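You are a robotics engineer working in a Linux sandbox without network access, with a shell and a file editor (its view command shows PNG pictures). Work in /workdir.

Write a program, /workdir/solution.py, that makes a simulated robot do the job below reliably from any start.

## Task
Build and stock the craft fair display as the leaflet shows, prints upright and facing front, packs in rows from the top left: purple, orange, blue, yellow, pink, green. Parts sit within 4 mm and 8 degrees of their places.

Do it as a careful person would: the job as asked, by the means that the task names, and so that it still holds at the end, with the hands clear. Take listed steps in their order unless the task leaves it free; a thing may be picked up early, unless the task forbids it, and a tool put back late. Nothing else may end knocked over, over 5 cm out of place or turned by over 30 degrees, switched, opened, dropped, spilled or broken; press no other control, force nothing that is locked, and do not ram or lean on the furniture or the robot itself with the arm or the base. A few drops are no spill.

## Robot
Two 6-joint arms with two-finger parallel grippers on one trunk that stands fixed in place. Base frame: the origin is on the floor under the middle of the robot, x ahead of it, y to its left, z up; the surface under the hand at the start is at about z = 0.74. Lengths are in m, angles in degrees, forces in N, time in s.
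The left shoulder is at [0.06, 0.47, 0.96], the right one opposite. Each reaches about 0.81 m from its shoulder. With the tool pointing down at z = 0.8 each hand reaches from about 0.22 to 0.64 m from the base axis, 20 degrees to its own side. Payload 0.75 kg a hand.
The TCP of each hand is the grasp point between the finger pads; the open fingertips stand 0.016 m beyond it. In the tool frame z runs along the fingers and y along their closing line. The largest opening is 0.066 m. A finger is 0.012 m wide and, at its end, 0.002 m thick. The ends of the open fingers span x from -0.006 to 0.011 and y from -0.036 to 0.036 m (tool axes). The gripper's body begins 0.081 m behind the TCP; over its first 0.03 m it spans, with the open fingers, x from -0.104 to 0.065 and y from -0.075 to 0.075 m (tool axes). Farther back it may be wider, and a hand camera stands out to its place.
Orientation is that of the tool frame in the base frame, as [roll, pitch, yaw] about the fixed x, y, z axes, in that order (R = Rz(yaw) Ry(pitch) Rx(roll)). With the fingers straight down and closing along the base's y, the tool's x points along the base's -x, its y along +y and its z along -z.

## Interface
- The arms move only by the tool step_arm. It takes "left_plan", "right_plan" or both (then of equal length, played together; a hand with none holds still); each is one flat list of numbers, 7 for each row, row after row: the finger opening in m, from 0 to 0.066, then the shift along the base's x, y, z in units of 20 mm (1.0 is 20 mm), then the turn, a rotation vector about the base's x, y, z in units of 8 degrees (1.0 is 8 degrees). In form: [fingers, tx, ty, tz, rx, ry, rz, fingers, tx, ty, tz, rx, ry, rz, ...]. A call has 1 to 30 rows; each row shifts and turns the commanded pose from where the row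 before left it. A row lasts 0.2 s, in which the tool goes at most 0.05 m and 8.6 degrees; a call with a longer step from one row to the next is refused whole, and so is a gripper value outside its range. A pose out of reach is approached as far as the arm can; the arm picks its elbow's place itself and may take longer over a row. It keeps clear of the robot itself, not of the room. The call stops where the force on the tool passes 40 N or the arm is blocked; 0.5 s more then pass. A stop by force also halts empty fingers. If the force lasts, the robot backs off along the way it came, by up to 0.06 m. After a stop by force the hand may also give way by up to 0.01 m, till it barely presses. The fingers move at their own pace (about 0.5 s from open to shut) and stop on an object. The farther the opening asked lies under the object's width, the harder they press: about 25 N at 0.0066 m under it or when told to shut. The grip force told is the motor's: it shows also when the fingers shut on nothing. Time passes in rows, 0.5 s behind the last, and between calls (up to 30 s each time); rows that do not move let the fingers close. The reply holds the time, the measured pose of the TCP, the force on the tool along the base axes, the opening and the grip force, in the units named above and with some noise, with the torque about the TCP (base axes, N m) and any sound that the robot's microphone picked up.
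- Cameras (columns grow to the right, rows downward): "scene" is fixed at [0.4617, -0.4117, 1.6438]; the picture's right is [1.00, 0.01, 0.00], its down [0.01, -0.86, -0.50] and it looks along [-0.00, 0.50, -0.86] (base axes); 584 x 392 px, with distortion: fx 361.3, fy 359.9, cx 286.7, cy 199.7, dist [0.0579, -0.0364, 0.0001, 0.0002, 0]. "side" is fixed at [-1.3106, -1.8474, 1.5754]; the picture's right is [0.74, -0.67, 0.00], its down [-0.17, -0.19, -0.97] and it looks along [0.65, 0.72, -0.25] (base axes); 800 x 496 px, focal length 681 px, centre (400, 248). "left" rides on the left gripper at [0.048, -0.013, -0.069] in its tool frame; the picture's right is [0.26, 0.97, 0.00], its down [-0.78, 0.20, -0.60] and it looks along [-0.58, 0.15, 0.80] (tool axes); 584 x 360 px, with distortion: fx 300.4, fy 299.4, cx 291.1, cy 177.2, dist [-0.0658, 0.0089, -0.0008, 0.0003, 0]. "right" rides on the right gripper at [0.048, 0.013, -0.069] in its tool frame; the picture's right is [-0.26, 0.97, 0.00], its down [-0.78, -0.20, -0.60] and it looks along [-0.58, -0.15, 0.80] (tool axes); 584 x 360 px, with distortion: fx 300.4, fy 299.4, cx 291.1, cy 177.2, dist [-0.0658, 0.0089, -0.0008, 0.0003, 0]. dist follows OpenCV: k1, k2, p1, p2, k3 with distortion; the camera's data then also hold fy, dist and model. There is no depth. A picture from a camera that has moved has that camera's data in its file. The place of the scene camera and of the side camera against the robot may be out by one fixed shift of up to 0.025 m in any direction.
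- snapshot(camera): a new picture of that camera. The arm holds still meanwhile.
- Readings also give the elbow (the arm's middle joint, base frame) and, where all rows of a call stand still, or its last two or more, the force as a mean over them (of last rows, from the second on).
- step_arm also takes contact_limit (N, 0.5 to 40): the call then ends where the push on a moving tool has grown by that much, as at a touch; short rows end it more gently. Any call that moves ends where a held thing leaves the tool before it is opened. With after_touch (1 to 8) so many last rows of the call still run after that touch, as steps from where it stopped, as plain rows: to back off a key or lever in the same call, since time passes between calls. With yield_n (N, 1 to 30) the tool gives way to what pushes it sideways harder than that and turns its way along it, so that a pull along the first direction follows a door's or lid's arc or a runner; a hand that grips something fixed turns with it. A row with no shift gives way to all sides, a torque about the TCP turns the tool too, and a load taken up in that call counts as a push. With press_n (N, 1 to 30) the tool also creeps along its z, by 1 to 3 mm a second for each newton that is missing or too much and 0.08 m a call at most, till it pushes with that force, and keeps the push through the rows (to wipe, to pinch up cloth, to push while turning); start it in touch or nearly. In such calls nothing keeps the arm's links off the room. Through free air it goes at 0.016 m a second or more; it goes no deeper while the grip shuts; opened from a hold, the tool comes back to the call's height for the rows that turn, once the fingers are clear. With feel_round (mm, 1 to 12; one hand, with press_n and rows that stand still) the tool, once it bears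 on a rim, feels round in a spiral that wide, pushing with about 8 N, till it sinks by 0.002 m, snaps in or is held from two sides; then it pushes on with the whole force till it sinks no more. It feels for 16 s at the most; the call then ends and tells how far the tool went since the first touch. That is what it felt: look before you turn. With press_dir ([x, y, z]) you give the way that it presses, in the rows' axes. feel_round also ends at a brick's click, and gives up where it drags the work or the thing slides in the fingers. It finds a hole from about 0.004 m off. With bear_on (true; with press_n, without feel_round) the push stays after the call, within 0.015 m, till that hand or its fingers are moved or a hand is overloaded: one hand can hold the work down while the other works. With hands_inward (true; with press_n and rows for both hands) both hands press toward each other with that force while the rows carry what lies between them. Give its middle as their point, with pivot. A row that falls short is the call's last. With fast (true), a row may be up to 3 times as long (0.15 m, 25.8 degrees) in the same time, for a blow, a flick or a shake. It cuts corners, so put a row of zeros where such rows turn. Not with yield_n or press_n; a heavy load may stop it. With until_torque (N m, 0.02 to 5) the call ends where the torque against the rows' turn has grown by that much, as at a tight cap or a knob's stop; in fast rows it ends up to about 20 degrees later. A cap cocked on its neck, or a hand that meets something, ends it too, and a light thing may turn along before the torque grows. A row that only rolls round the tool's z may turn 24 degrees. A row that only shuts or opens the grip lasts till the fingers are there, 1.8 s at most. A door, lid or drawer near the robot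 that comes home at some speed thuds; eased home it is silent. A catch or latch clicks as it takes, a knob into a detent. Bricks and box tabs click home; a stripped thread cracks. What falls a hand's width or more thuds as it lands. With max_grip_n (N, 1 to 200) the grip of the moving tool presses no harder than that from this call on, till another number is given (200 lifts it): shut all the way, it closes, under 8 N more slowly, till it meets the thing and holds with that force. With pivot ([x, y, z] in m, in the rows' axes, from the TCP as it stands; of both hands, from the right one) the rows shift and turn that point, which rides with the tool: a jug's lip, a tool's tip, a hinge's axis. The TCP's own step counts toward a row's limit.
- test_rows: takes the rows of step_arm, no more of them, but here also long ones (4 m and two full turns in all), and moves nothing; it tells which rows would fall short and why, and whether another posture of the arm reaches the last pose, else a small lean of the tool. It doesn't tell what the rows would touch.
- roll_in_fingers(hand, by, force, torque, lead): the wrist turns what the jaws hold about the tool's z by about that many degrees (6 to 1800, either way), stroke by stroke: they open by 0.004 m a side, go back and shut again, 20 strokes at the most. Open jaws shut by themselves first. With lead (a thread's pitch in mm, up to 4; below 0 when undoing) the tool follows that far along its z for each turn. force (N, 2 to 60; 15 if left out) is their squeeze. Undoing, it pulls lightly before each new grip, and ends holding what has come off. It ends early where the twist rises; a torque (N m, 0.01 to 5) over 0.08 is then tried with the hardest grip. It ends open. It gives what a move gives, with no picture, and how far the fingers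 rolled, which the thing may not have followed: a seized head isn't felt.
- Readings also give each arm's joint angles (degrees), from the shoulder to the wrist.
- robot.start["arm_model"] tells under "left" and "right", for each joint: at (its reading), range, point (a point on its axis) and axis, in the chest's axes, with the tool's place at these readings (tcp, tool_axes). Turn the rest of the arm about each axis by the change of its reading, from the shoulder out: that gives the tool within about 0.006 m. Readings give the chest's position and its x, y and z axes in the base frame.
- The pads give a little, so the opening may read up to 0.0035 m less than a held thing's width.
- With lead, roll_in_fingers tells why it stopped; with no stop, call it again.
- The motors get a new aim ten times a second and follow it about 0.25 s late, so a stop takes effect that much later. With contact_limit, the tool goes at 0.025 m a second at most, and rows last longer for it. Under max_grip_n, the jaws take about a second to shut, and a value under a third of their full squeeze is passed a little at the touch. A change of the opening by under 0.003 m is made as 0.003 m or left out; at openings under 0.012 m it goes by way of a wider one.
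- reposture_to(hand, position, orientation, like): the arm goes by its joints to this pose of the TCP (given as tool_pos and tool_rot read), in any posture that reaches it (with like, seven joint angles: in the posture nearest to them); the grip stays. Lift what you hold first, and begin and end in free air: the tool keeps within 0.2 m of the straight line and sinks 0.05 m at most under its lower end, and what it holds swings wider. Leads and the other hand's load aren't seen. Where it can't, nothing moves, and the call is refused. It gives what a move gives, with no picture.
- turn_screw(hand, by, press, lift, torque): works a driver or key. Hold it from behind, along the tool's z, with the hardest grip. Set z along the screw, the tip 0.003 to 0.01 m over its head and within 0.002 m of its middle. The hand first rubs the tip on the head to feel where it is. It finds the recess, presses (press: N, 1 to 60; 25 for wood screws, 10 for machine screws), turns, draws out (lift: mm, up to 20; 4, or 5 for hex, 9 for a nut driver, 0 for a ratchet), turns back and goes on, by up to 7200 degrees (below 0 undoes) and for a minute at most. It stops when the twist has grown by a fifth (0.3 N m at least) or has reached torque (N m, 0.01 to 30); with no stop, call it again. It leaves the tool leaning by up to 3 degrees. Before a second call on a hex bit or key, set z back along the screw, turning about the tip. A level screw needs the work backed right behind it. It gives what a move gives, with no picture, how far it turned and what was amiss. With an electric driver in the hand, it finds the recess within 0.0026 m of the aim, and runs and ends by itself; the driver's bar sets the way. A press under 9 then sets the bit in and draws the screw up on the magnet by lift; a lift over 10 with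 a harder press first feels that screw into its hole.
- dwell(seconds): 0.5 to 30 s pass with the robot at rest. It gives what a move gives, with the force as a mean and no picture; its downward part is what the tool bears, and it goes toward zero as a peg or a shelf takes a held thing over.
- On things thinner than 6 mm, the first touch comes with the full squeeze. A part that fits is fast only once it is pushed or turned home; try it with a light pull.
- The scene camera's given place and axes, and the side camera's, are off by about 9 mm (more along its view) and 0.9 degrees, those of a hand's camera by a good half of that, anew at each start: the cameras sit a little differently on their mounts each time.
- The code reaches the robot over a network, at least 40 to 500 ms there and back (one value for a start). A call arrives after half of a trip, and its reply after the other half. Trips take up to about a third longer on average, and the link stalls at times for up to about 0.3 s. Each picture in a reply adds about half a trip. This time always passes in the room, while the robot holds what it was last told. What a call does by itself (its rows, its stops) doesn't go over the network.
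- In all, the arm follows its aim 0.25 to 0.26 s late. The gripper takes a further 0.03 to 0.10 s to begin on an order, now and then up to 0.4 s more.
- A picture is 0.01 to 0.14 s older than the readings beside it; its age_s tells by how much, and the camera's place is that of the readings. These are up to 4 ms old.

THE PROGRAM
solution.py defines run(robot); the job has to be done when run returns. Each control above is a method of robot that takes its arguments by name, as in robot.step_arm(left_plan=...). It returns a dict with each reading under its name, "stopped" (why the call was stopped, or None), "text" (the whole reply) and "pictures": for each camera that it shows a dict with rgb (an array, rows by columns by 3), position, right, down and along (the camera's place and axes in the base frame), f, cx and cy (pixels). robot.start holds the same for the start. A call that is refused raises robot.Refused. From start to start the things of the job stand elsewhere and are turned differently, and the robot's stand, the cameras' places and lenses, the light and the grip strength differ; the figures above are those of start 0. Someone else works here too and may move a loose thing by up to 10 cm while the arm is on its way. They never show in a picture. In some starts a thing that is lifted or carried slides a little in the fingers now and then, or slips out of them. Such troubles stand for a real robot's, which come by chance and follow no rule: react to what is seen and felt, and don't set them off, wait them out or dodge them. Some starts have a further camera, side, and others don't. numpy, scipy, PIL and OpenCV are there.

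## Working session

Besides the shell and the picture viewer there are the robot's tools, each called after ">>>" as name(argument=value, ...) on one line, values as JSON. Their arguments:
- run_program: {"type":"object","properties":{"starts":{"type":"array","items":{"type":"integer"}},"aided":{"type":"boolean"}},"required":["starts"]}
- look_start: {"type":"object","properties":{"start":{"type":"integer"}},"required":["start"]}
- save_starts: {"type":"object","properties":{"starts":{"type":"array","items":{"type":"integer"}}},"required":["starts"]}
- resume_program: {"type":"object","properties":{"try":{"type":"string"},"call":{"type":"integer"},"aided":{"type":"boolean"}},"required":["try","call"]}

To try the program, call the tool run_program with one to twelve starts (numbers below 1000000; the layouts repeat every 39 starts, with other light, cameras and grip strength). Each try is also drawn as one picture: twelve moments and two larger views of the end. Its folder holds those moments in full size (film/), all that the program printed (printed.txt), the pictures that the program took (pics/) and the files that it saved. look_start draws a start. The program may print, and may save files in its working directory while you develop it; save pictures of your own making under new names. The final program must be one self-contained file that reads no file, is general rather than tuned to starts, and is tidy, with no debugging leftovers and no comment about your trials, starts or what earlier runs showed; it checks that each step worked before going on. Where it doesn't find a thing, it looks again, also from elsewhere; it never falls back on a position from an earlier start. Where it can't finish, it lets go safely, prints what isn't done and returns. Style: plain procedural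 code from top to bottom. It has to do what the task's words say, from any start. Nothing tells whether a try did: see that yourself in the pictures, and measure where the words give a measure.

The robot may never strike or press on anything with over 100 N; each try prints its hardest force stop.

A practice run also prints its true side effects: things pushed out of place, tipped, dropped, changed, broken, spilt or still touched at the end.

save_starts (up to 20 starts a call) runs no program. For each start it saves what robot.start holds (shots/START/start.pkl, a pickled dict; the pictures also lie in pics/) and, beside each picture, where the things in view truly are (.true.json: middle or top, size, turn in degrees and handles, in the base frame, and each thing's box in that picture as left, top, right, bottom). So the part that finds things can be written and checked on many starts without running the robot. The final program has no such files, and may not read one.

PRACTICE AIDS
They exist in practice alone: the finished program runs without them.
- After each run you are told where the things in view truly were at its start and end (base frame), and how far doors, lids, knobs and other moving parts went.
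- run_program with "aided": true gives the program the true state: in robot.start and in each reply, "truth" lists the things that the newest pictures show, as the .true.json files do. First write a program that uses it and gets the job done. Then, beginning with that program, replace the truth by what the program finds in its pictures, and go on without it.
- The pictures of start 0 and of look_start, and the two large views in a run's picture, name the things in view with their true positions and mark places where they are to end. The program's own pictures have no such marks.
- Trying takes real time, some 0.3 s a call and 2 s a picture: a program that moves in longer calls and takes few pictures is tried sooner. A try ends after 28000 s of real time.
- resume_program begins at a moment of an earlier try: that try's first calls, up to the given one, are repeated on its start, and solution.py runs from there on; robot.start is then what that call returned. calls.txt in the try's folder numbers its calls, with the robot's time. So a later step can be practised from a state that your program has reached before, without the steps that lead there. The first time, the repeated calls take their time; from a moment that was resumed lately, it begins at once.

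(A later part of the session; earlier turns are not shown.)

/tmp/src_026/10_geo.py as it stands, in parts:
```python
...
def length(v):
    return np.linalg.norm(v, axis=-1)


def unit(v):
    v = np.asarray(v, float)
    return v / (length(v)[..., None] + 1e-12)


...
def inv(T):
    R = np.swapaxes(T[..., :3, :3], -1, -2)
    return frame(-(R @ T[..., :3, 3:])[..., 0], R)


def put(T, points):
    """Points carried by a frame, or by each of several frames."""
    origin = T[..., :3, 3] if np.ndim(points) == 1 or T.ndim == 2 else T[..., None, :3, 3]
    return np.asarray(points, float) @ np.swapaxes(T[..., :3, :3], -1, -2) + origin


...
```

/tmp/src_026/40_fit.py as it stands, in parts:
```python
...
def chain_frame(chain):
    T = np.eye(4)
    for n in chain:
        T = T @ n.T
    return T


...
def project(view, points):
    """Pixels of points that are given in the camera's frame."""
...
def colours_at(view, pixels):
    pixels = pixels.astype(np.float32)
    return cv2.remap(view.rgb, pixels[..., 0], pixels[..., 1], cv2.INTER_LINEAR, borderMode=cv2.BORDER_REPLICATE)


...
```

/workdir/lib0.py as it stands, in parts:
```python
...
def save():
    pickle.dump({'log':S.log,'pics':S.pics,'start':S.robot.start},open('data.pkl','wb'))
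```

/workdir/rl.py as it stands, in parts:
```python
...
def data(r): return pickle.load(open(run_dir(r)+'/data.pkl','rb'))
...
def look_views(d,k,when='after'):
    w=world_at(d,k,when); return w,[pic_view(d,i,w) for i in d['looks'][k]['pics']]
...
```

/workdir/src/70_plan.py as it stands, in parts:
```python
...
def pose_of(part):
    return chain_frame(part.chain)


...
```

```bash
cd /workdir && cat src/20_shape.py src/40_fit.py
```

```text
# ---------------------------------------------------------------- shapes: convex solids and edges

SPACING = 1.5
DARK, MIXED, LIGHT, WOODEN = -1, 0, 1, 2


def around(middle, half):
    return middle - half, middle + half


def corners(x, y, z):
    return np.array(list(itertools.product(x, y, z)), float)


def edge(a, b, n1, n2, dark=(0, 0, 0), lift=(0, 0, 0), rule=0, runs_on=0):
    """An edge between two faces. dark points to its darker side, if known; lift leads out of the solid.
    rule 0: seen with either face; 1: with the first; 2: with the first while the second is turned away;
    3: with just one of them, as the outline of a round thing is; 4: a printed line, seen unless the view grazes it.
    runs_on: how far a curve goes on beyond its ends."""
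    return np.r_[a, b, unit(n1), unit(n2), dark, lift, rule, runs_on].astype(float)


def prism_edges(profile, axis, lo, hi):
    """Edges of a counter-clockwise profile drawn out along an axis; the profile uses the two other axes."""
    u, v = [np.eye(3)[i] for i in range(3) if i != axis]
    w = np.eye(3)[axis]
    points = [a * u + b * v for a, b in profile]
    normals = []
    for a, b in zip(points, points[1:] + points[:1]):
        normals.append(unit(((b - a) @ v) * u - ((b - a) @ u) * v))
    out = []
    for i, (a, b) in enumerate(zip(points, points[1:] + points[:1])):
        out.append(edge(a + lo * w, b + lo * w, normals[i], -w))
        out.append(edge(a + hi * w, b + hi * w, normals[i], w))
        if normals[i] @ normals[i - 1] < 0.5:
            out.append(edge(a + lo * w, a + hi * w, normals[i], normals[i - 1]))
    return out


def box_edges(x, y, z):
    return prism_edges([(x[0], y[0]), (x[1], y[0]), (x[1], y[1]), (x[0], y[1])], 2, *z)


def slot_edges(x, y, top, chamfer):
    """The rim of a chamfered slot in a level face."""
    out = []
    ring = np.array([(x[0], y[0], top), (x[1], y[0], top), (x[1], y[1], top), (x[0], y[1], top)], float)
    for a, b in zip(ring, np.roll(ring, -1, 0)):
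        inward = np.cross(Z, unit(b - a))
        slope = inward + Z
        out.append(edge(a - chamfer * Z, b - chamfer * Z, slope, inward, inward, chamfer * Z, rule=1))
        out.append(edge(a - chamfer * inward, b - chamfer * inward, Z, slope, inward, rule=2))
    return out


def circle(radius, z=0, count=24):
    return turn(Z, (np.arange(count) + 0.5) * 360 / count)[:, :, 0] * radius + z * Z


def round_edges(rings):
    """The outline of a round thing that is given as a row of rings of points."""
    rings = np.array(rings)
    a, b, c, d = rings[:-1], np.roll(rings[:-1], -1, 1), np.roll(rings[1:], -1, 1), rings[1:]
    faces = np.cross(c - a, d - b)
    rows = [(a, d, faces, np.roll(faces, 1, 1)), (a[1:], b[1:], faces[1:], faces[:-1])]
    return [edge(*e, rule=3, runs_on=9) for row in rows for e in np.concatenate(row, -1).reshape(-1, 4, 3)]


def print_edges(x, outline, runs_on):
    """The outline of a patch on a front face at x: in y and z, counter-clockwise round a light one."""
    points = np.c_[np.full(len(outline), x), outline[:, :2]]
    return [edge(a, b, -X, -X, np.cross(unit(b - a), X), rule=4, runs_on=runs_on) for a, b in zip(points, np.roll(points, -1, 0))]


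def make_shape(solids, edges, tone):
    """solids: the corner points of each convex piece."""
    hulls = [np.unique(ConvexHull(s).equations.round(5), axis=0) for s in solids]
    planes = np.tile([0, 0, 1, -1e6], (len(hulls), max(map(len, hulls)), 1)).astype(np.float32)
    for row, hull in zip(planes, hulls):
        row[:len(hull)] = hull
    edges = np.array(edges).reshape(-1, 20)
    size = length(edges[:, 3:6] - edges[:, :3])
    count = np.maximum(1, np.round(size / SPACING)).astype(int)
    index = np.repeat(np.arange(len(edges)), count)
    share = (np.arange(len(index)) - np.repeat(np.cumsum(count) - count, count) + 0.5) / count[index]
    e = edges[index]
    points = np.vstack(solids)
    centre = (points.min(0) + points.max(0)) / 2
    return Bag(solids=solids, planes=planes, tone=tone, centre=centre, half=points.max(0) - centre,
               radius=length(points - centre).max(),
               p=e[:, :3] + share[:, None] * (e[:, 3:6] - e[:, :3]), along=unit(e[:, 3:6] - e[:, :3]),
               end=np.minimum(share, 1 - share) * size[index] + e[:, 19], n1=e[:, 6:9], n2=e[:, 9:12],
               dark=e[:, 12:15], lift=e[:, 15:18] + 0.25 * unit(e[:, 6:9] + e[:, 9:12]), rule=e[:, 18])


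def block(x, y, z, tone, more=()):
    return make_shape([corners(x, y, z)], box_edges(x, y, z) + list(more), tone)


def ray_hits(shape, origin, rays):
    """For each ray origin + t * ray, the t at which it enters the shape (inf if it misses)."""
    out = np.full(len(rays), np.inf)
    to = shape.centre - origin
    ahead = np.maximum(unit(rays) @ to, 0)
    near = np.flatnonzero(to @ to - ahead ** 2 < shape.radius ** 2)
    if len(near):
        normals = shape.planes[..., :3]
        rate = (normals.reshape(-1, 3) @ rays[near].T.astype(np.float32)).reshape(*normals.shape[:2], -1)
        rate[np.abs(rate) < 1e-7] = 1e-7
        t = -(normals @ origin + shape.planes[..., 3]).astype(np.float32)[..., None] / rate
        enter = np.where(rate < 0, t, -np.inf).max(1)
        leave = np.where(rate > 0, t, np.inf).min(1)
        out[near] = np.where((enter < leave) & (enter > 0), enter, np.inf).min(0)
    return out


def distance_to(shape, points):
    """Signed distance of points from a shape; near its corners it comes out a little short."""
    heights = shape.planes[..., :3].reshape(-1, 3) @ points.reshape(-1, 3).T.astype(np.float32)
    heights = heights.reshape(*shape.planes.shape[:2], -1) + shape.planes[..., 3:]
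    return heights.max(1).min(0).reshape(points.shape[:-1])


def box_distance(shape, points):
    return length(np.maximum(np.abs(points - shape.centre) - shape.half, 0))


def skin(solids, spacing):
    """Points all over the solids, those on corners and edges preferred."""
    rims, faces = [], []
    for solid in solids:
        for triangle in solid[ConvexHull(solid).simplices]:
            n = int(1.5 * length(triangle - np.roll(triangle, 1, 0)).max() / spacing) + 1
            i, j = np.triu_indices(n + 1)
            weights = np.c_[i, j - i, n - j] / n
            rims.append(weights[weights.min(1) == 0] @ triangle)
            faces.append(weights @ triangle)
    points = np.vstack(list(solids) + rims + faces)
    first = np.unique(np.round(points / spacing), axis=0, return_index=True)[1]
    return points[np.union1d(first, np.arange(sum(map(len, solids))))]


def make_cloud(points):
    """Points in small bundles, so that most of them need not be looked at singly."""
    groups = [points]
    while len(groups[0]) > 24:
        groups = [half for g in groups for half in np.array_split(g[np.argsort(g[:, np.ptp(g, axis=0).argmax()])], 2)]
    bundles = np.array([np.resize(g, (max(map(len, groups)), 3)) for g in groups])
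    centres, centre = (bundles.min(1) + bundles.max(1)) / 2, (points.min(0) + points.max(0)) / 2
    return Bag(bundles=bundles, centres=centres, radii=length(bundles - centres[:, None]).max(1),
               centre=centre, radius=length(points - centre).max())


def close_in(room, cloud, frames, obstacles):
    """Lower room to the distance from the obstacles of the cloud, set at each of the frames."""
    middles = put(frames, cloud.centre)
    for shape, T in obstacles:
        to_shape = inv(T)
        rows = np.flatnonzero((box_distance(shape, put(to_shape, middles)) - cloud.radius < room) & (room > 0))
        if not len(rows):
            continue
        F = to_shape @ frames[rows]
        centres = put(F, cloud.centres)
        i, k = np.nonzero(box_distance(shape, centres) - cloud.radii < room[rows, None])
        if not len(i):
            continue
        rough = distance_to(shape, centres[i, k])
        np.minimum.at(room, rows[i], rough + cloud.radii[k])
        near = (rough - cloud.radii[k] < room[rows[i]]) & (room[rows[i]] > 0)
        if near.any():
            i, k = i[near], k[near]
            np.minimum.at(room, rows[i], distance_to(shape, put(F[i], cloud.bundles[k])).min(1))


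# ---------------------------------------------------------------- fitting shapes to pictures
# A node is a frame with a Gaussian prior. A view has a chain of nodes that leads to its camera,
# and items: shapes, each with the chain of nodes that leads to it.

EDGE_NOISE, SHAPE_ERROR, HUE_BOOST = 1.2, 0.22, 1.7


def node(T, sigma=None, cov=None):
    if sigma is not None:
        cov = np.diag(np.square(np.asarray(sigma, float)))
    return Bag(T=T.copy(), T0=T.copy(), cov=cov, post=cov)


def spread(mm, degrees):
    return [mm] * 3 + [degrees] * 3


def chain_frame(chain):
    T = np.eye(4)
    for n in chain:
        T = T @ n.T
    return T


def item(shape, chain, name=''):
    return Bag(shape=shape, chain=list(chain), name=name)


def make_view(picture, chain):
    lens = (picture['f'], picture.get('fy', picture['f']), picture['cx'], picture['cy'],
            np.array(picture.get('dist', np.zeros(5)), float))
    return Bag(rgb=np.asarray(picture['rgb'], np.float32), lens=lens, chain=list(chain), items=[])


def project(view, points):
    """Pixels of points that are given in the camera's frame."""
    fx, fy, cx, cy, (k1, k2, p1, p2, k3) = view.lens
    x, y = (points[..., i] / np.maximum(points[..., 2], 1.0) for i in (0, 1))
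    r2 = np.minimum(x * x + y * y, 2.0)
    k = 1 + r2 * (k1 + r2 * (k2 + r2 * k3))
    return np.stack([fx * (x * k + 2 * p1 * x * y + p2 * (r2 + 2 * x * x)) + cx,
                     fy * (y * k + p1 * (r2 + 2 * y * y) + 2 * p2 * x * y) + cy], -1)


def pixel_rays(view, pixels):
    fx, fy, cx, cy, dist = view.lens
    K = np.array([[fx, 0, cx], [0, fy, cy], [0, 0, 1]])
    xy = cv2.undistortPoints(np.asarray(pixels, float).reshape(-1, 1, 2), K, dist).reshape(-1, 2)
    return np.c_[xy, np.ones(len(xy))]


def in_picture(view, pixels, margin=3):
    h, w = view.rgb.shape[:2]
    return ((pixels >= margin) & (pixels <= np.array([w, h]) - 1 - margin)).all(-1)


def colours_at(view, pixels):
    pixels = pixels.astype(np.float32)
    return cv2.remap(view.rgb, pixels[..., 0], pixels[..., 1], cv2.INTER_LINEAR, borderMode=cv2.BORDER_REPLICATE)


def cast(view, rays, skip=()):
    """The first item that each ray of the camera meets: its t and its number (-1 for none)."""
    camera = chain_frame(view.chain)
    first, which = np.full(len(rays), np.inf), np.full(len(rays), -1)
    for k, it in enumerate(view.items):
        if it.name not in skip:
            T = inv(chain_frame(it.chain)) @ camera
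            t = ray_hits(it.shape, T[:3, 3], rays @ T[:3, :3].T)
            which[t < first] = k
            first = np.minimum(first, t)
    return first, which


def edge_samples(view, chosen, step):
    """Points on the visible edges of the chosen items, about step pixels apart, in the camera's frame."""
    to_camera = inv(chain_frame(view.chain))
    rows = []
    for k in chosen:
        s, T = view.items[k].shape, to_camera @ chain_frame(view.items[k].chain)
        sight = unit(inv(T)[:3, 3] - s.p)
        f1, f2 = (sight * s.n1).sum(1), (sight * s.n2).sum(1)
        seen = np.choose(s.rule.astype(int),
                         [np.maximum(f1, f2) > 0.03, f1 > 0.03, (f1 > 0.03) & (f2 < 0), f1 * f2 < 0, f1 > 0.28])
        p = put(T, s.p)
        i = np.flatnonzero(seen & (p[:, 2] > 15) & in_picture(view, project(view, p)))
        along = s.along[i] @ T[:3, :3].T
        run = project(view, p[i] + along * 0.05) - project(view, p[i] - along * 0.05)
        scale = length(run) * 10
        keep = (np.diff(np.floor(np.cumsum(scale * SPACING) / step), prepend=0) > 0) & (s.end[i] * scale > 1.5)
        i, run = i[keep], unit(run[keep])
        upward = np.where((f1 > f2)[i, None], s.n1[i], s.n2[i]) @ chain_frame(view.items[k].chain)[2, :3]
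        rows.append(np.c_[p[i], put(T, s.p[i] + s.lift[i]), s.dark[i] @ T[:3, :3].T, run[:, 1], -run[:, 0],
                          np.full(len(i), k), i, (f1[i] > 0) & (f2[i] > 0) & (s.rule[i] < 4), (upward > 0.9) & (s.rule[i] == 0)])
    rows = np.vstack(rows)
    p, probe, dark, normal = rows[:, :3], rows[:, 3:6], rows[:, 6:9], rows[:, 9:11]
    own = rows[:, 11].astype(int)
    aside = np.c_[normal, np.zeros(len(p))] * probe[:, 2:] * 2.5 / view.lens[0]
    t, which = cast(view, np.vstack([probe, p + aside, p - aside]))
    t, which = t.reshape(3, -1), which.reshape(3, -1)
    covered = (t[1:] < 0.97) & (which[1:] != own)
    keep = (t[0] > 0.999) & ~covered.any(0)
    tones = np.array([it.shape.tone for it in view.items] + [MIXED])[which]
    polarity = np.where(tones[1] * tones[2] < 0, np.sign(tones[1]), 0)
    alike = (tones[1] == tones[2]) & ((tones[1] == DARK) | ((tones[1] == WOODEN) & (rows[:, 14] > 0)))
    towards_dark = ((project(view, p + 0.1 * dark) - project(view, p)) * normal).sum(1)
    polarity = np.where(np.abs(dark).sum(1) > 0, -np.sign(towards_dark), polarity)
    return Bag(p=p[keep], normal=normal[keep], item=own[keep], sample=rows[keep, 12].astype(int),
               faint=((rows[:, 13] > 0) | alike)[keep], polarity=polarity[keep], pixel=project(view, p[keep]))


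def edge_candidates(view, s, reach, count):
    """The strongest steps in colour within reach across each sample: their offsets in pixels, and their weights."""
    offsets = np.arange(-int(np.max(reach)) - 1.5, int(np.max(reach)) + 1.6, 0.5)
    line = s.pixel[:, None] + offsets[:, None] * s.normal[:, None]
    run = np.c_[-s.normal[:, 1], s.normal[:, 0]][:, None]
    strips = [colours_at(view, line + k * run) for k in (-2, -1, 0, 1, 2)]
    strips = [strip + HUE_BOOST * (strip - strip.mean(2, keepdims=True)) for strip in strips]
    profile = sum(strips) / 5
    rise = profile[:, 3:] - profile[:, :-3]
    size = np.sqrt((rise ** 2).mean(2))
    slant = np.sqrt(((strips[3] + strips[4] - strips[0] - strips[1]) ** 2).mean(2))[:, 1:-2] / 4
    before, middle, after = size[:, :-2], size[:, 1:-1], size[:, 2:]
    contrast = middle / (4 + 0.035 * profile[:, 2:-3].mean(2))
    weight = np.clip(contrast - 0.6, 0, None) ** 2
    weight = weight / (weight + 2) / (1 + (slant[:, 1:-1] / (0.45 * middle + 1)) ** 4)
    weight *= (middle >= before) & (middle > after) & in_picture(view, line[:, 2:-3], 2)
    weight *= np.where(rise[:, 1:-1].sum(2) * s.polarity[:, None] < 0, 0.03, 1)
    weight *= 0.4 + 0.6 * middle / (cv2.dilate(middle, np.ones((1, 13))) + 1e-6)
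    weight *= np.abs(offsets[2:-3] + 0.25) <= np.reshape(reach, (-1, 1))
    fine = 0.25 * (before - after) / np.minimum(before - 2 * middle + after, -1e-6)
    best = np.argsort(-weight, 1)[:, :count]
    where = offsets[2:-3] + 0.25 + np.clip(fine, -0.25, 0.25)
    return np.take_along_axis(where, best, 1), np.take_along_axis(weight, best, 1)


def edge_pull(view, s):
    """How far each sample moves along its normal, in pixels, for each mm along the camera's axes."""
    nudge = 0.05 * np.eye(3)[:, None]
    return ((project(view, s.p + nudge) - project(view, s.p - nudge)) * s.normal).sum(2).T * 10


def edge_jacobian(view, s, free):
    """How far each sample moves along its normal, in pixels, for each motion of each free node."""
    pull = edge_pull(view, s)
    to_camera = inv(chain_frame(view.chain))
    J = np.zeros((len(s.p), 6 * len(free)))
    chains = [(view.chain, np.ones(len(s.p), bool), -1)]
    chains += [(view.items[k].chain, s.item == k, 1) for k in np.unique(s.item)]
    for chain, rows, sign in chains:
        T = to_camera
        for n in chain:
            T = T @ n.T
            for j in [j for j, f in enumerate(free) if f is n]:
                J[rows, 6 * j:6 * j + 3] += sign * pull[rows] @ T[:3, :3]
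                lever = np.cross(s.p[rows] - T[:3, 3], pull[rows])
                J[rows, 6 * j + 3:6 * j + 6] += sign * np.radians(lever @ T[:3, :3])
    return J


def moves_with(view, it, free):
    return any(any(n is f for n in it.chain) != any(n is f for n in view.chain) for f in free)


def measure(views, free, names, cov, step, most):
    """Look for the edges of the named items (all, without names) as far as cov lets them stray."""
    parts = []
    for v, view in enumerate(views):
        chosen = [k for k, it in enumerate(view.items)
                  if len(it.shape.p) and (names is None or it.name in names) and moves_with(view, it, free)]
        s = edge_samples(view, chosen, step) if chosen else None
        if s is None or not len(s.p):
            continue
        J = edge_jacobian(view, s, free)
        stray = np.sqrt(((J @ cov) * J).sum(1))
        play = SHAPE_ERROR * view.lens[0] / s.p[:, 2]
        where, weight = edge_candidates(view, s, np.clip(3 * stray + 2.5 + 2 * play, 3, 70), most)
        parts.append((J, where, weight, stray, play, np.array([view.items[k].name for k in s.item]), s.faint,
                      np.full(len(J), v), s.pixel, s.normal, s.sample))
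    if not parts:
        return None
    fields = ('J', 'where', 'weight', 'stray', 'play', 'name', 'faint', 'view', 'pixel', 'normal', 'sample')
    return Bag(**{f: np.concatenate(column) for f, column in zip(fields, zip(*parts))})


def settle(m, starts, mean, info, widths):
    """Pull each start toward the edge candidates, ever more narrowly. Gives the results and their scores."""
    d, J = starts.copy(), m.J
    outer = (J[:, :, None] * J[:, None, :]).reshape(len(J), -1) if len(d) > 1 else None
    for width in widths:
        width = np.hypot(np.reshape(width, (-1, 1)), m.play).astype(np.float32)
        miss = (m.where[None] - (d @ J.T)[:, :, None]).astype(np.float32)
        like = m.weight * np.exp(-0.5 * (miss / width[..., None]) ** 2)
        total = like.sum(2) + 0.12
        trust = np.where(m.faint, 0.5, 1) / np.maximum(EDGE_NOISE, 2 * width) ** 2
        w, pull = like.sum(2) / total * trust, (like * miss).sum(2) / total * trust
        A = info + ((w @ outer).reshape(len(d), *info.shape) if len(d) > 1 else ((J.T * w) @ J)[None])
        d = d + np.linalg.solve(A, (pull @ J + (mean - d) @ info)[..., None])[..., 0]
    score = np.log(total / 0.12).sum(1) - 1.5 * (((d - mean) @ info) * (d - mean)).sum(1)
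    return d, score, A, like.sum(2)


def fit(views, free, names=None, tries=40, rounds=3, settled=(), reach=1):
    """Move the free nodes until the items' edges lie on the edges in the pictures. With tries, reach times
    their priors is searched first, but for the settled nodes. Gives the last measurement, or None."""
    size = 6 * len(free)
    prior = np.zeros((size, size))
    for j, n in enumerate(free):
        prior[6 * j:6 * j + 6, 6 * j:6 * j + 6] = n.cov
    info, rng, m = np.linalg.inv(prior), np.random.default_rng(0), None
    searched = reach * np.repeat([all(n is not other for other in settled) for n in free], 6)
    for k in range(rounds):
        mean = np.concatenate([to_six(inv(n.T) @ n.T0) for n in free])
        wide = k == 0 and tries > 0
        m = measure(views, free, names, prior * np.outer(searched, searched) * wide, 7 if wide else 4, 5 if wide else 2)
        if m is None:
            return None
        if wide:
            starts = rng.standard_normal((tries, size)) @ np.linalg.cholesky(prior).T * searched
            starts[0] = 0
            top = np.clip(np.sqrt((m.stray ** 2).sum() / (1 + (m.stray > 0).sum())) * 0.35, 1.5, 8)
            d, score, A, like = settle(m, starts, mean, info, np.geomspace(np.resize([top, top, 0.5 * top + 0.4], tries), 0.8, 10))
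        else:
            d, score, A, like = settle(m, np.zeros((1, size)), mean, info,
                                       [1.5, 1.2, 1, 0.8, 0.6] if k < rounds - 1 else [0.8, 0.6, 0.45, 0.45, 0.45])
        best = np.argmax(score)
        m.cov, m.score, m.found = np.linalg.inv(A[best]), score[best], like[best] > 0.1
        for j, n in enumerate(free):
            n.T = n.T @ from_six(d[best, 6 * j:6 * j + 6])
            n.post = m.cov[6 * j:6 * j + 6, 6 * j:6 * j + 6]
    return m
```

```bash
cd /workdir && cat tail.py rl.py && ls runs | tail -30 && ls runs/027_69 | head -20 && grep -n "sign" runs/026_100/log.txt | head -20
```

```text
# ================================================================ DEV TAIL
import pickle, time, os, traceback, re
np.set_printoptions(precision=2, suppress=True, linewidth=200)
DEV = Bag(f=None, clock=0, n=0, pics=[], calls=[], world=None, truth=None, t0=time.time(), looks=[], depth=0, drop=None, dropped=set())
def log(*a):
    print('%6.1f' % DEV.clock, *a, file=DEV.f, flush=True)
class Spy:
    def __init__(s, r): s.r, s.start, s.Refused = r, r.start, r.Refused
    def __getattr__(s, name):
        def call(**kw):
            t = time.time(); dropped = False
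            if name == 'step_arm' and DEV.drop and DEV.drop[0] + '_plan' in kw:
                key = DEV.drop[0] + '_plan'; busy = np.flatnonzero(np.abs(np.reshape(kw[key], (-1, 7))[:, 1:]).max(1) > 0.05); n = len(busy)
                if n > DEV.drop[1] + 1 and busy[DEV.drop[1] + 1] < 26:
                    kw = {k: np.reshape(v, (-1, 7))[:busy[DEV.drop[1] + 1] + 1].copy() for k, v in kw.items()}
                    kw[key][-2:, 0] = min(0.066, DEV.drop[2] / 1000 + 0.016)
                    kw = {k: [float(x) for x in np.vstack([v, [[v[-1, 0]] + [0] * 6] * 3]).ravel()] for k, v in kw.items()}
                    DEV.drop, dropped = None, key
                else: DEV.drop[1] = max(DEV.drop[1] - n, 2)
            rep = getattr(s.r, name)(**kw); DEV.n += 1
            if dropped:
                rep = s.r.step_arm(**{dropped: [0.0] * 21}); rep['stopped'] = 'DEV DROP'
            DEV.clock = rep.get('clock', DEV.clock); DEV.last = rep
            if 'truth' in rep: DEV.truth = rep['truth']
            DEV.calls.append((name, kw, {k: v for k, v in rep.items() if k != 'pictures'}, time.time() - t))
            if rep.get('stopped'): log('  STOPPED', rep['stopped'])
            for line in rep['text'].split('\n'):
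                if not re.match(r'(clock|left_|right_|chest|left joints|right joints|stops so far|taken|stopped)', line): log('  TEXT', line[:200])
            return rep
        return call
def draw(view, scale=1.5):
    im = cv2.resize(np.clip(view.rgb, 0, 255).astype(np.uint8), None, fx=scale, fy=scale, interpolation=cv2.INTER_CUBIC)
    s = edge_samples(view, [k for k, it in enumerate(view.items) if len(it.shape.p)], 4)
    if len(s.p):
        wh, we = edge_candidates(view, s, 3, 2); ok = (we * np.exp(-.5 * (wh / .5) ** 2)).sum(1) > .1
        for p, o in zip(s.pixel, ok):
            x, y = ((p + .5) * scale - .5); cv2.circle(im, (int(x * 16), int(y * 16)), 14, (0, 255, 0) if o else (255, 0, 0), -1, cv2.LINE_AA, 4)
    return np.ascontiguousarray(im[::-1, ::-1])
def snapshot_state(world):
    return dict(base=world.base.T, arms=[{k: (v if k not in ('part',) else (v and v.name)) for k, v in vars(a).items() if k not in ('rows', 'stated_mounts')} for a in world.arms],
                parts=[dict(name=p.name, sort=p.sort, state=p.state, colour=p.colour, ways=p.ways, seen=p.seen, home=p.home and Bag(goal=p.home.goal, state=p.home.state, rests_on=[]), chain=p.chain, node=p.node) for p in world.parts])
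_hand_view = hand_view
def hand_view(world, arm):
    v = _hand_view(world, arm); DEV.pics.append((DEV.n, arm.name, v.rgb.astype(np.uint8), v.lens, arm.q.copy(), arm.width)); return v
_look = look
def look(world, arms, parts=(), tries=30, **kw):
    before = pickle.dumps(snapshot_state(world)); old = [pose_of(p) for p in parts]; tools = [a.node.T for a in arms]; t = time.process_time()
    m = _look(world, arms, parts, tries, **kw); t = time.process_time() - t
    DEV.looks.append(dict(n=DEV.n, arms=[a.name for a in arms], parts=[p.name for p in parts], before=before, after=pickle.dumps(snapshot_state(world)), pics=list(range(len(DEV.pics) - len(arms), len(DEV.pics))), truth=DEV.truth))
    out = ['  look#%d n%d' % (len(DEV.looks) - 1, DEV.n), '%.1fs' % t, 'known %.2f/%d' % share_found(m, known_names(world) - {p.name for p in parts})]
    for a, T in zip(arms, tools): out += [a.name[0], to_six(inv(T) @ a.node.T).round(1)]
    log(*out)
    for p in on_table(world):
        if refutes(m, p): log('       REFUTED', p.name, p.state, '%.2f/%d' % share_found(m, [p.name]))
    for p, T in zip(parts, old):
        log('      ', p.name, p.state, '%.2f/%d' % share_found(m, [p.name]), 'at', to_six(pose_of(p)).round(1), 'moved', to_six(inv(T) @ pose_of(p)).round(1), *(['slip', to_six(p.node.T).round(1)] if p.state == 'held' else []), *([p.ways.round()] if p.kind.lookalikes and p is parts[0] else []))
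    return m
_play = play
def play(world, touching=()):
    want = {a.name: (a.plan[-1], len(a.rows)) for a in world.arms if a.rows}
    r = _play(world, touching)
    for a in world.arms:
        if a.name in want:
            q, n = want[a.name]; T = tool_at(a, q)
            log('    play n%d' % DEV.n, a.name[0], n, 'at', a.node.T[:3, 3].round(1), 'miss', (a.node.T - T)[:3, 3].round(1), 'dq', (a.q - q).round(2), 'w %.1f' % a.width, 'F', np.array(DEV.last[a.name + '_ft_force']))
    return r
def gs(g): T = g.T[0]; return 'lean%d sink%d w%d p%s a%s c%s' % (to_six(g.lean)[4], g.sink, g.width[0], put(T, PAD).round().astype(int), T[:3, 2].round(2), T[:3, 0].round(2))
def traced(name, describe):
    f = globals()[name]
    def g(*a, **kw):
        log(name.upper(), describe(*a, **kw), 'real %.0f' % (time.time() - DEV.t0))
        try: return f(*a, **kw)
        except Setback as e: log('SETBACK in', name, e); raise
    globals()[name] = g
_pick_up = pick_up
def pick_up(world, plan):
    _pick_up(world, plan); job = next(j for j in DEV.jobs if not j.part)
    if DROPS(DEV.seed, [j.name for j in DEV.jobs].index(job.name)) and job.name not in DEV.dropped and plan.part.sort == job.sort:
        DEV.dropped.add(job.name); DEV.drop = [plan.arm.name, int(DEV.rng.integers(2, 11)), plan.arm.width]; log('WILL DROP', plan.part.name, DEV.drop)
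class Enough(BaseException): pass
_do_job = do_job
def do_job(world, jobs, job):
    if [j.name for j in jobs].index(job.name) >= JOB_LIMIT: raise Enough
    return _do_job(world, jobs, job)
traced('do_job', lambda w, js, j: j.name)
traced('pick_up', lambda w, p: '%s %s cost %.1f %s' % (p.part.name, p.arm.name, p.cost, gs(p.grip)))
traced('hand_over', lambda w, p: '%s at %s' % (gs(p.taken), to_six(p.meeting).round()))
traced('put_in', lambda w, a, j, way: '%s %s to %s' % (a.name, gs(held_grip(a)), j.goal[:3, 3].round()))
traced('put_back', lambda w, js: '')
traced('get_clear', lambda w: '')
_find_route = find_route
def find_route(arm, goal, obstacles):
    r = _find_route(arm, goal, obstacles)
    if r[1] > 0: log('  SHORT', arm.name, '%.1f' % r[1])
    return r
_take_stock = take_stock
def take_stock(world, jobs, views=None):
    log('TAKE_STOCK'); t = time.process_time(); _take_stock(world, jobs, views)
    log('  stock %.0fs' % (time.process_time() - t), [(p.name, p.state, p.colour) for p in world.parts if p.state == 'missing' or (p.sort == 'pack' and DEV.n < 60)])
    for p in world.parts:
        if p.state == 'loose' or (p.state == 'placed' and not p.job): log('       ', p.name, p.state, pose_of(p)[:3, 3].round(1), Rotation.from_matrix(pose_of(p)[:3, :3]).as_euler('yxz', degrees=True).round(1))
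_follow_base = follow_base
def follow_base(world, jobs, views):
    was = world.base.T; _follow_base(world, jobs, views)
    if world.base.T is not was: log('  BASE MOVED', to_six(world.base.T).round(1))
traced('look_round', lambda w, v, p: p.name)
_make_world = make_world
def make_world(robot):
    DEV.world = _make_world(robot); return DEV.world
_make_jobs = make_jobs
def make_jobs():
    DEV.jobs = _make_jobs(); return DEV.jobs
_run = run
def run(robot):
    DEV.f = open('log.txt', 'w'); DEV.truth0 = DEV.truth = robot.start.get('truth'); DEV.t0 = time.time()
    DEV.seed = int(abs(sum(robot.start['left_tool_pos']) + 7 * sum(robot.start['right_tool_pos'])) * 1e4); DEV.rng = np.random.default_rng(DEV.seed)
    try: _run(Spy(robot))
    except Enough: print('enough')
    except Exception: print(traceback.format_exc()[-1200:]); log(traceback.format_exc())
    for a in DEV.world.arms: log(a.name, 'errors', a.errors[6:], 'mount', to_six(inv(a.mount.T0) @ a.mount.T), 'board', to_six(a.shoulder @ inv(a.base)))
    pics = [(n, name, cv2.imencode('.png', rgb)[1], lens, q, w) for n, name, rgb, lens, q, w in DEV.pics]
    pickle.dump(dict(pics=pics, calls=DEV.calls, looks=DEV.looks, truth0=DEV.truth0), open('data.pkl', 'wb'))
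    print('sim %.0f s, real %.0f s, cpu %.0f s, from %s, calls %d, done %d' % (DEV.clock, time.time() - DEV.t0, time.process_time(), time.strftime('%H:%M:%S', time.gmtime(DEV.t0)), DEV.n, sum(bool(j.part) for j in DEV.jobs)))
# helpers for logged runs
exec(open('/workdir/dev.py').read()); exec(src('10','20','30','40','50','60','70','8','90'))
import os
if os.path.exists('/tmp/kinds.pkl') and os.path.getmtime('/tmp/kinds.pkl')>os.path.getmtime('/workdir/src/30_kit.py'): K=pickle.load(open('/tmp/kinds.pkl','rb'))
else: K=part_kinds(); pickle.dump(K,open('/tmp/kinds.pkl','wb'))
part_kinds=lambda:K
ST=pickle.load(open('/workdir/shots/0/start.pkl','rb'))
def run_dir(r): return sorted(glob.glob(f'/workdir/runs/{r}*'))[0]
def data(r): return pickle.load(open(run_dir(r)+'/data.pkl','rb'))
def world_at(d,k,when='after'):
    s=pickle.loads(d['looks'][k][when]); w=make_world(Bag(start=ST))
    w.base=node(s.get('base',np.eye(4)))
    for p,sp in zip(w.parts,s['parts']): vars(p).update(sp)
    for a,sa in zip(w.arms,s['arms']): vars(a).update(sa); a.part=next((p for p in w.parts if p.name==sa['part']),None)
    return w
def pic_view(d,i,w):
    n,name,png,lens,q,width=d['pics'][i]; arm=w.arms[name=='right']
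    v=Bag(rgb=cv2.imdecode(png,cv2.IMREAD_COLOR).astype(np.float32),lens=lens,chain=[arm.node,arm.mount],arm=arm,q=q,width=width); v.items=table_items(w)+arm_items(w,arm); return v
def look_views(d,k,when='after'):
    w=world_at(d,k,when); return w,[pic_view(d,i,w) for i in d['looks'][k]['pics']]
if __name__=='__main__' and sys.argv[0].endswith('rl.py'):
    d=data(sys.argv[1]); ims=[];lab=[]
    for k in eval(sys.argv[2]):
        w,vs=look_views(d,k,sys.argv[5] if len(sys.argv)>5 else 'after')
        for v in vs: ims.append(draw(v,float(sys.argv[4]) if len(sys.argv)>4 else 1.3)); lab.append(f'{k} {v.arm.name}')
    montage(ims,int(sys.argv[3]),'/workdir/v/m.png',1,lab)
025_start50
025_start51
025_start53
025_start54
025_start55
025_start56
026_start100
026_start101
026_start102
026_start103
026_start104
026_start105
026_start106
026_start107
026_start108
026_start109
026_start110
026_start111
027_start57
027_start58
027_start59
027_start61
027_start63
027_start64
027_start65
027_start67
027_start68
027_start69
027_start70
027_start71ls: cannot access 'runs/027_69': No such file or directory
grep: runs/026_100/log.txt: No such file or directory
```

```bash
cd /workdir && grep -n -A14 "DO_JOB sign" runs/026_start100/log.txt | cut -c1-200 | head -40; grep -n "sign" runs/026_start100/log.txt | cut -c1-160 | head -20; grep -n "sign " runs/026_start105/log.txt | cut -c1-160 | head
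```

```text
195: 280.6 DO_JOB sign real 753
196- 280.6 PICK_UP sign left cost 3.7 lean0 sink0 w4 p[ 0  0 40] a[ 0.   -0.71 -0.71] c[ 0.   -0.71  0.71] real 754
197- 288.5     play n140 l 19 at [ 86.1 373.9  96.2] miss [ 1.5  2.7 -1.5] dq [-0.2   0.73 -1.18 -0.34  0.66  0.34] w 66.0 F [1.6 0.2 2.3]
198- 288.5   look#29 n141 0.3s known 1.00/280 l [ 0.3 -0.1  0.1 -0.1 -0.   0. ]
199- 288.5        sign stored 0.97/79 at [ 84.9 309.9   2.   -0.    0.1   0. ] moved [-0.1 -0.1 -0.  -0.   0.1  0. ]
200- 291.3     play n142 l 5 at [ 85.5 336.5  65.4] miss [ 0.6 -1.5  0.7] dq [ 0.22  0.18 -0.57 -0.27  0.37  0.47] w 15.8 F [2.2 0.6 1.4]
201- 293.0     play n143 l 4 at [ 84.6 317.7  44. ] miss [-0.4 -1.2 -1.7] dq [ 0.08  0.1   0.26  0.33 -0.29 -0.79] w 15.8 F [1.9 1.3 2.2]
202- 294.1     play n144 l 1 at [ 84.  318.4  43. ] miss [-0.9 -0.5 -2.7] dq [ 0.08  0.15  0.23 -0.02 -0.28  0.04] w 15.8 F [-4.9  0.   0.5]
203- 295.5     play n145 l 2 at [ 84.8 318.4  45.7] miss [ 0.7 -0.   2.7] dq [-0.03  0.06 -0.63 -0.12  0.73  0.38] w 2.9 F [-8.3 -1.2  0.5]
204- 297.4     play n146 l 5 at [ 84.6 320.4  82.3] miss [-0.1  2.   0.7] dq [-0.22 -0.08  0.01 -0.07  0.17  0.11] w 4.6 F [ 9.6  0.8 -4.6]
205- 297.4 PUT_IN left lean0 sink0 w4 p[ 0 -1 40] a[ 0.   -0.71 -0.71] c[ 0.   -0.71  0.71] to [ 60.   0. 128.] real 776
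206- 302.9     play n147 l 21 at [ 59.9   7.9 237.2] miss [-0.7 -0.6 -0.4] dq [ 0.05 -0.06  0.23  0.14 -0.09 -0.25] w 2.9 F [ 3.3 -0.7  1.8]
207- 302.9     play n147 r 22 at [ -10.  -112.5  193.1] miss [-0.8 -1.9  1.2] dq [-0.05 -0.44  0.49 -0.14 -0.    0.02] w 66.0 F [ 6.4  5.3 -1.2]
208- 302.9   look#30 n149 1.7s known 0.98/719 r [ 0.5  0.6 -0.2  0.  -0.1  0. ] l [-0.4 -0.3 -0.  -0.  -0.1 -0.1]
209- 302.9        sign held 0.96/217 at [ 60.4  -0.6 173.4  -1.2  -0.1  -0.1] moved [  0.5   0.1 -20.2  -1.1  -0.1   0.1] slip [-14.9  -0.2  13.3   0.2   1.1   0.1]
195: 280.6 DO_JOB sign real 753
196: 280.6 PICK_UP sign left cost 3.7 lean0 sink0 w4 p[ 0  0 40] a[ 0.   -0.71 -0.71] c[ 0.   -0.71  0.71] real 754
199: 288.5        sign stored 0.97/79 at [ 84.9 309.9   2.   -0.    0.1   0. ] moved [-0.1 -0.1 -0.  -0.   0.1  0. ]
209: 302.9        sign held 0.96/217 at [ 60.4  -0.6 173.4  -1.2  -0.1  -0.1] moved [  0.5   0.1 -20.2  -1.1  -0.1   0.1] slip [-14.9  -0.2  13.3   0.2   1.1   
219: 314.2        sign held 0.89/185 at [ 60.7   0.4 128.1   0.1  -0.1  -0.3] moved [-0.2 -0.2 -0.2  0.1 -0.1  0. ] slip [-15.2  -0.2  13.6   0.3   1.1   0.2]
225: 319.6        sign placed 0.93/290 at [ 60.5   0.6 127.9   0.   -0.1  -0.1] moved [-0.2  0.2 -0.1 -0.1  0.1  0.2]
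210: 292.7 DO_JOB sign real 804
211: 292.7 PICK_UP sign left cost 3.6 lean0 sink0 w4 p[ 0  0 40] a[ 0.   -0.71 -0.71] c[ 0.   -0.71  0.71] real 805
214: 300.1        sign stored 0.98/84 at [ 84.9 309.8   2.    0.1   0.1   0. ] moved [-0.1 -0.2 -0.   0.1  0.1  0. ]
223: 312.1        sign held 0.86/96 at [ 60.8  -0.5 199.7  -0.3  -1.2   0.3] moved [ 0.3  1.2  0.1 -0.1  0.   0.1] slip [-0.9 -0.1 -2.8  0.   0.1 -0. ]
235: 326.9        sign held 0.92/105 at [ 60.4  -1.4 127.8   0.   -0.2  -0.2] moved [-0.4  0.1 -0.6  0.3 -0.   0. ] slip [-1.4  0.  -2.2  0.1 -0.3 -0.1]
241: 332.6        sign placed 0.86/211 at [ 60.3  -1.1 127.8  -0.2  -0.2  -0.2] moved [-0.   0.3 -0.  -0.2  0.  -0.1]
```

```bash
cd /workdir && cat > g3.py <<'E'
exec(open('rl.py').read().split("if __name__")[0])
ims=[]
for run in ['026_start100','026_start101','026_start102','026_start103','026_start105','026_start107']:
    d=data(run); best=None
    for k,l in enumerate(d['looks']):
        if l['parts'][:1]==['sign']:
            w,vs=look_views(d,k); p=next(p for p in w.parts if p.name=='sign')
            for v in vs:
                c=(inv(pose_of(p))@chain_frame(v.chain))[:3,3]-[0,0,32]; s=-unit(c)[0]/length(c)
                if best is None or s>best[0]: best=s,v,pose_of(p)
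    s,v,T=best
    yy,zz=np.meshgrid(np.arange(115,-115,-.25),np.arange(68,-4,-.25))
    P=put(inv(chain_frame(v.chain))@T,np.stack([yy*0-2,yy,zz],-1))
    ims.append(colours_at(v,project(v,P)).clip(0,255).astype(np.uint8))
from PIL import Image
Image.fromarray(np.vstack([np.hstack(ims[i:i+2]) for i in (0,2,4)])).save('v/m.png')
E
OMP_NUM_THREADS=1 python g3.py
```

```text
(no output)
```

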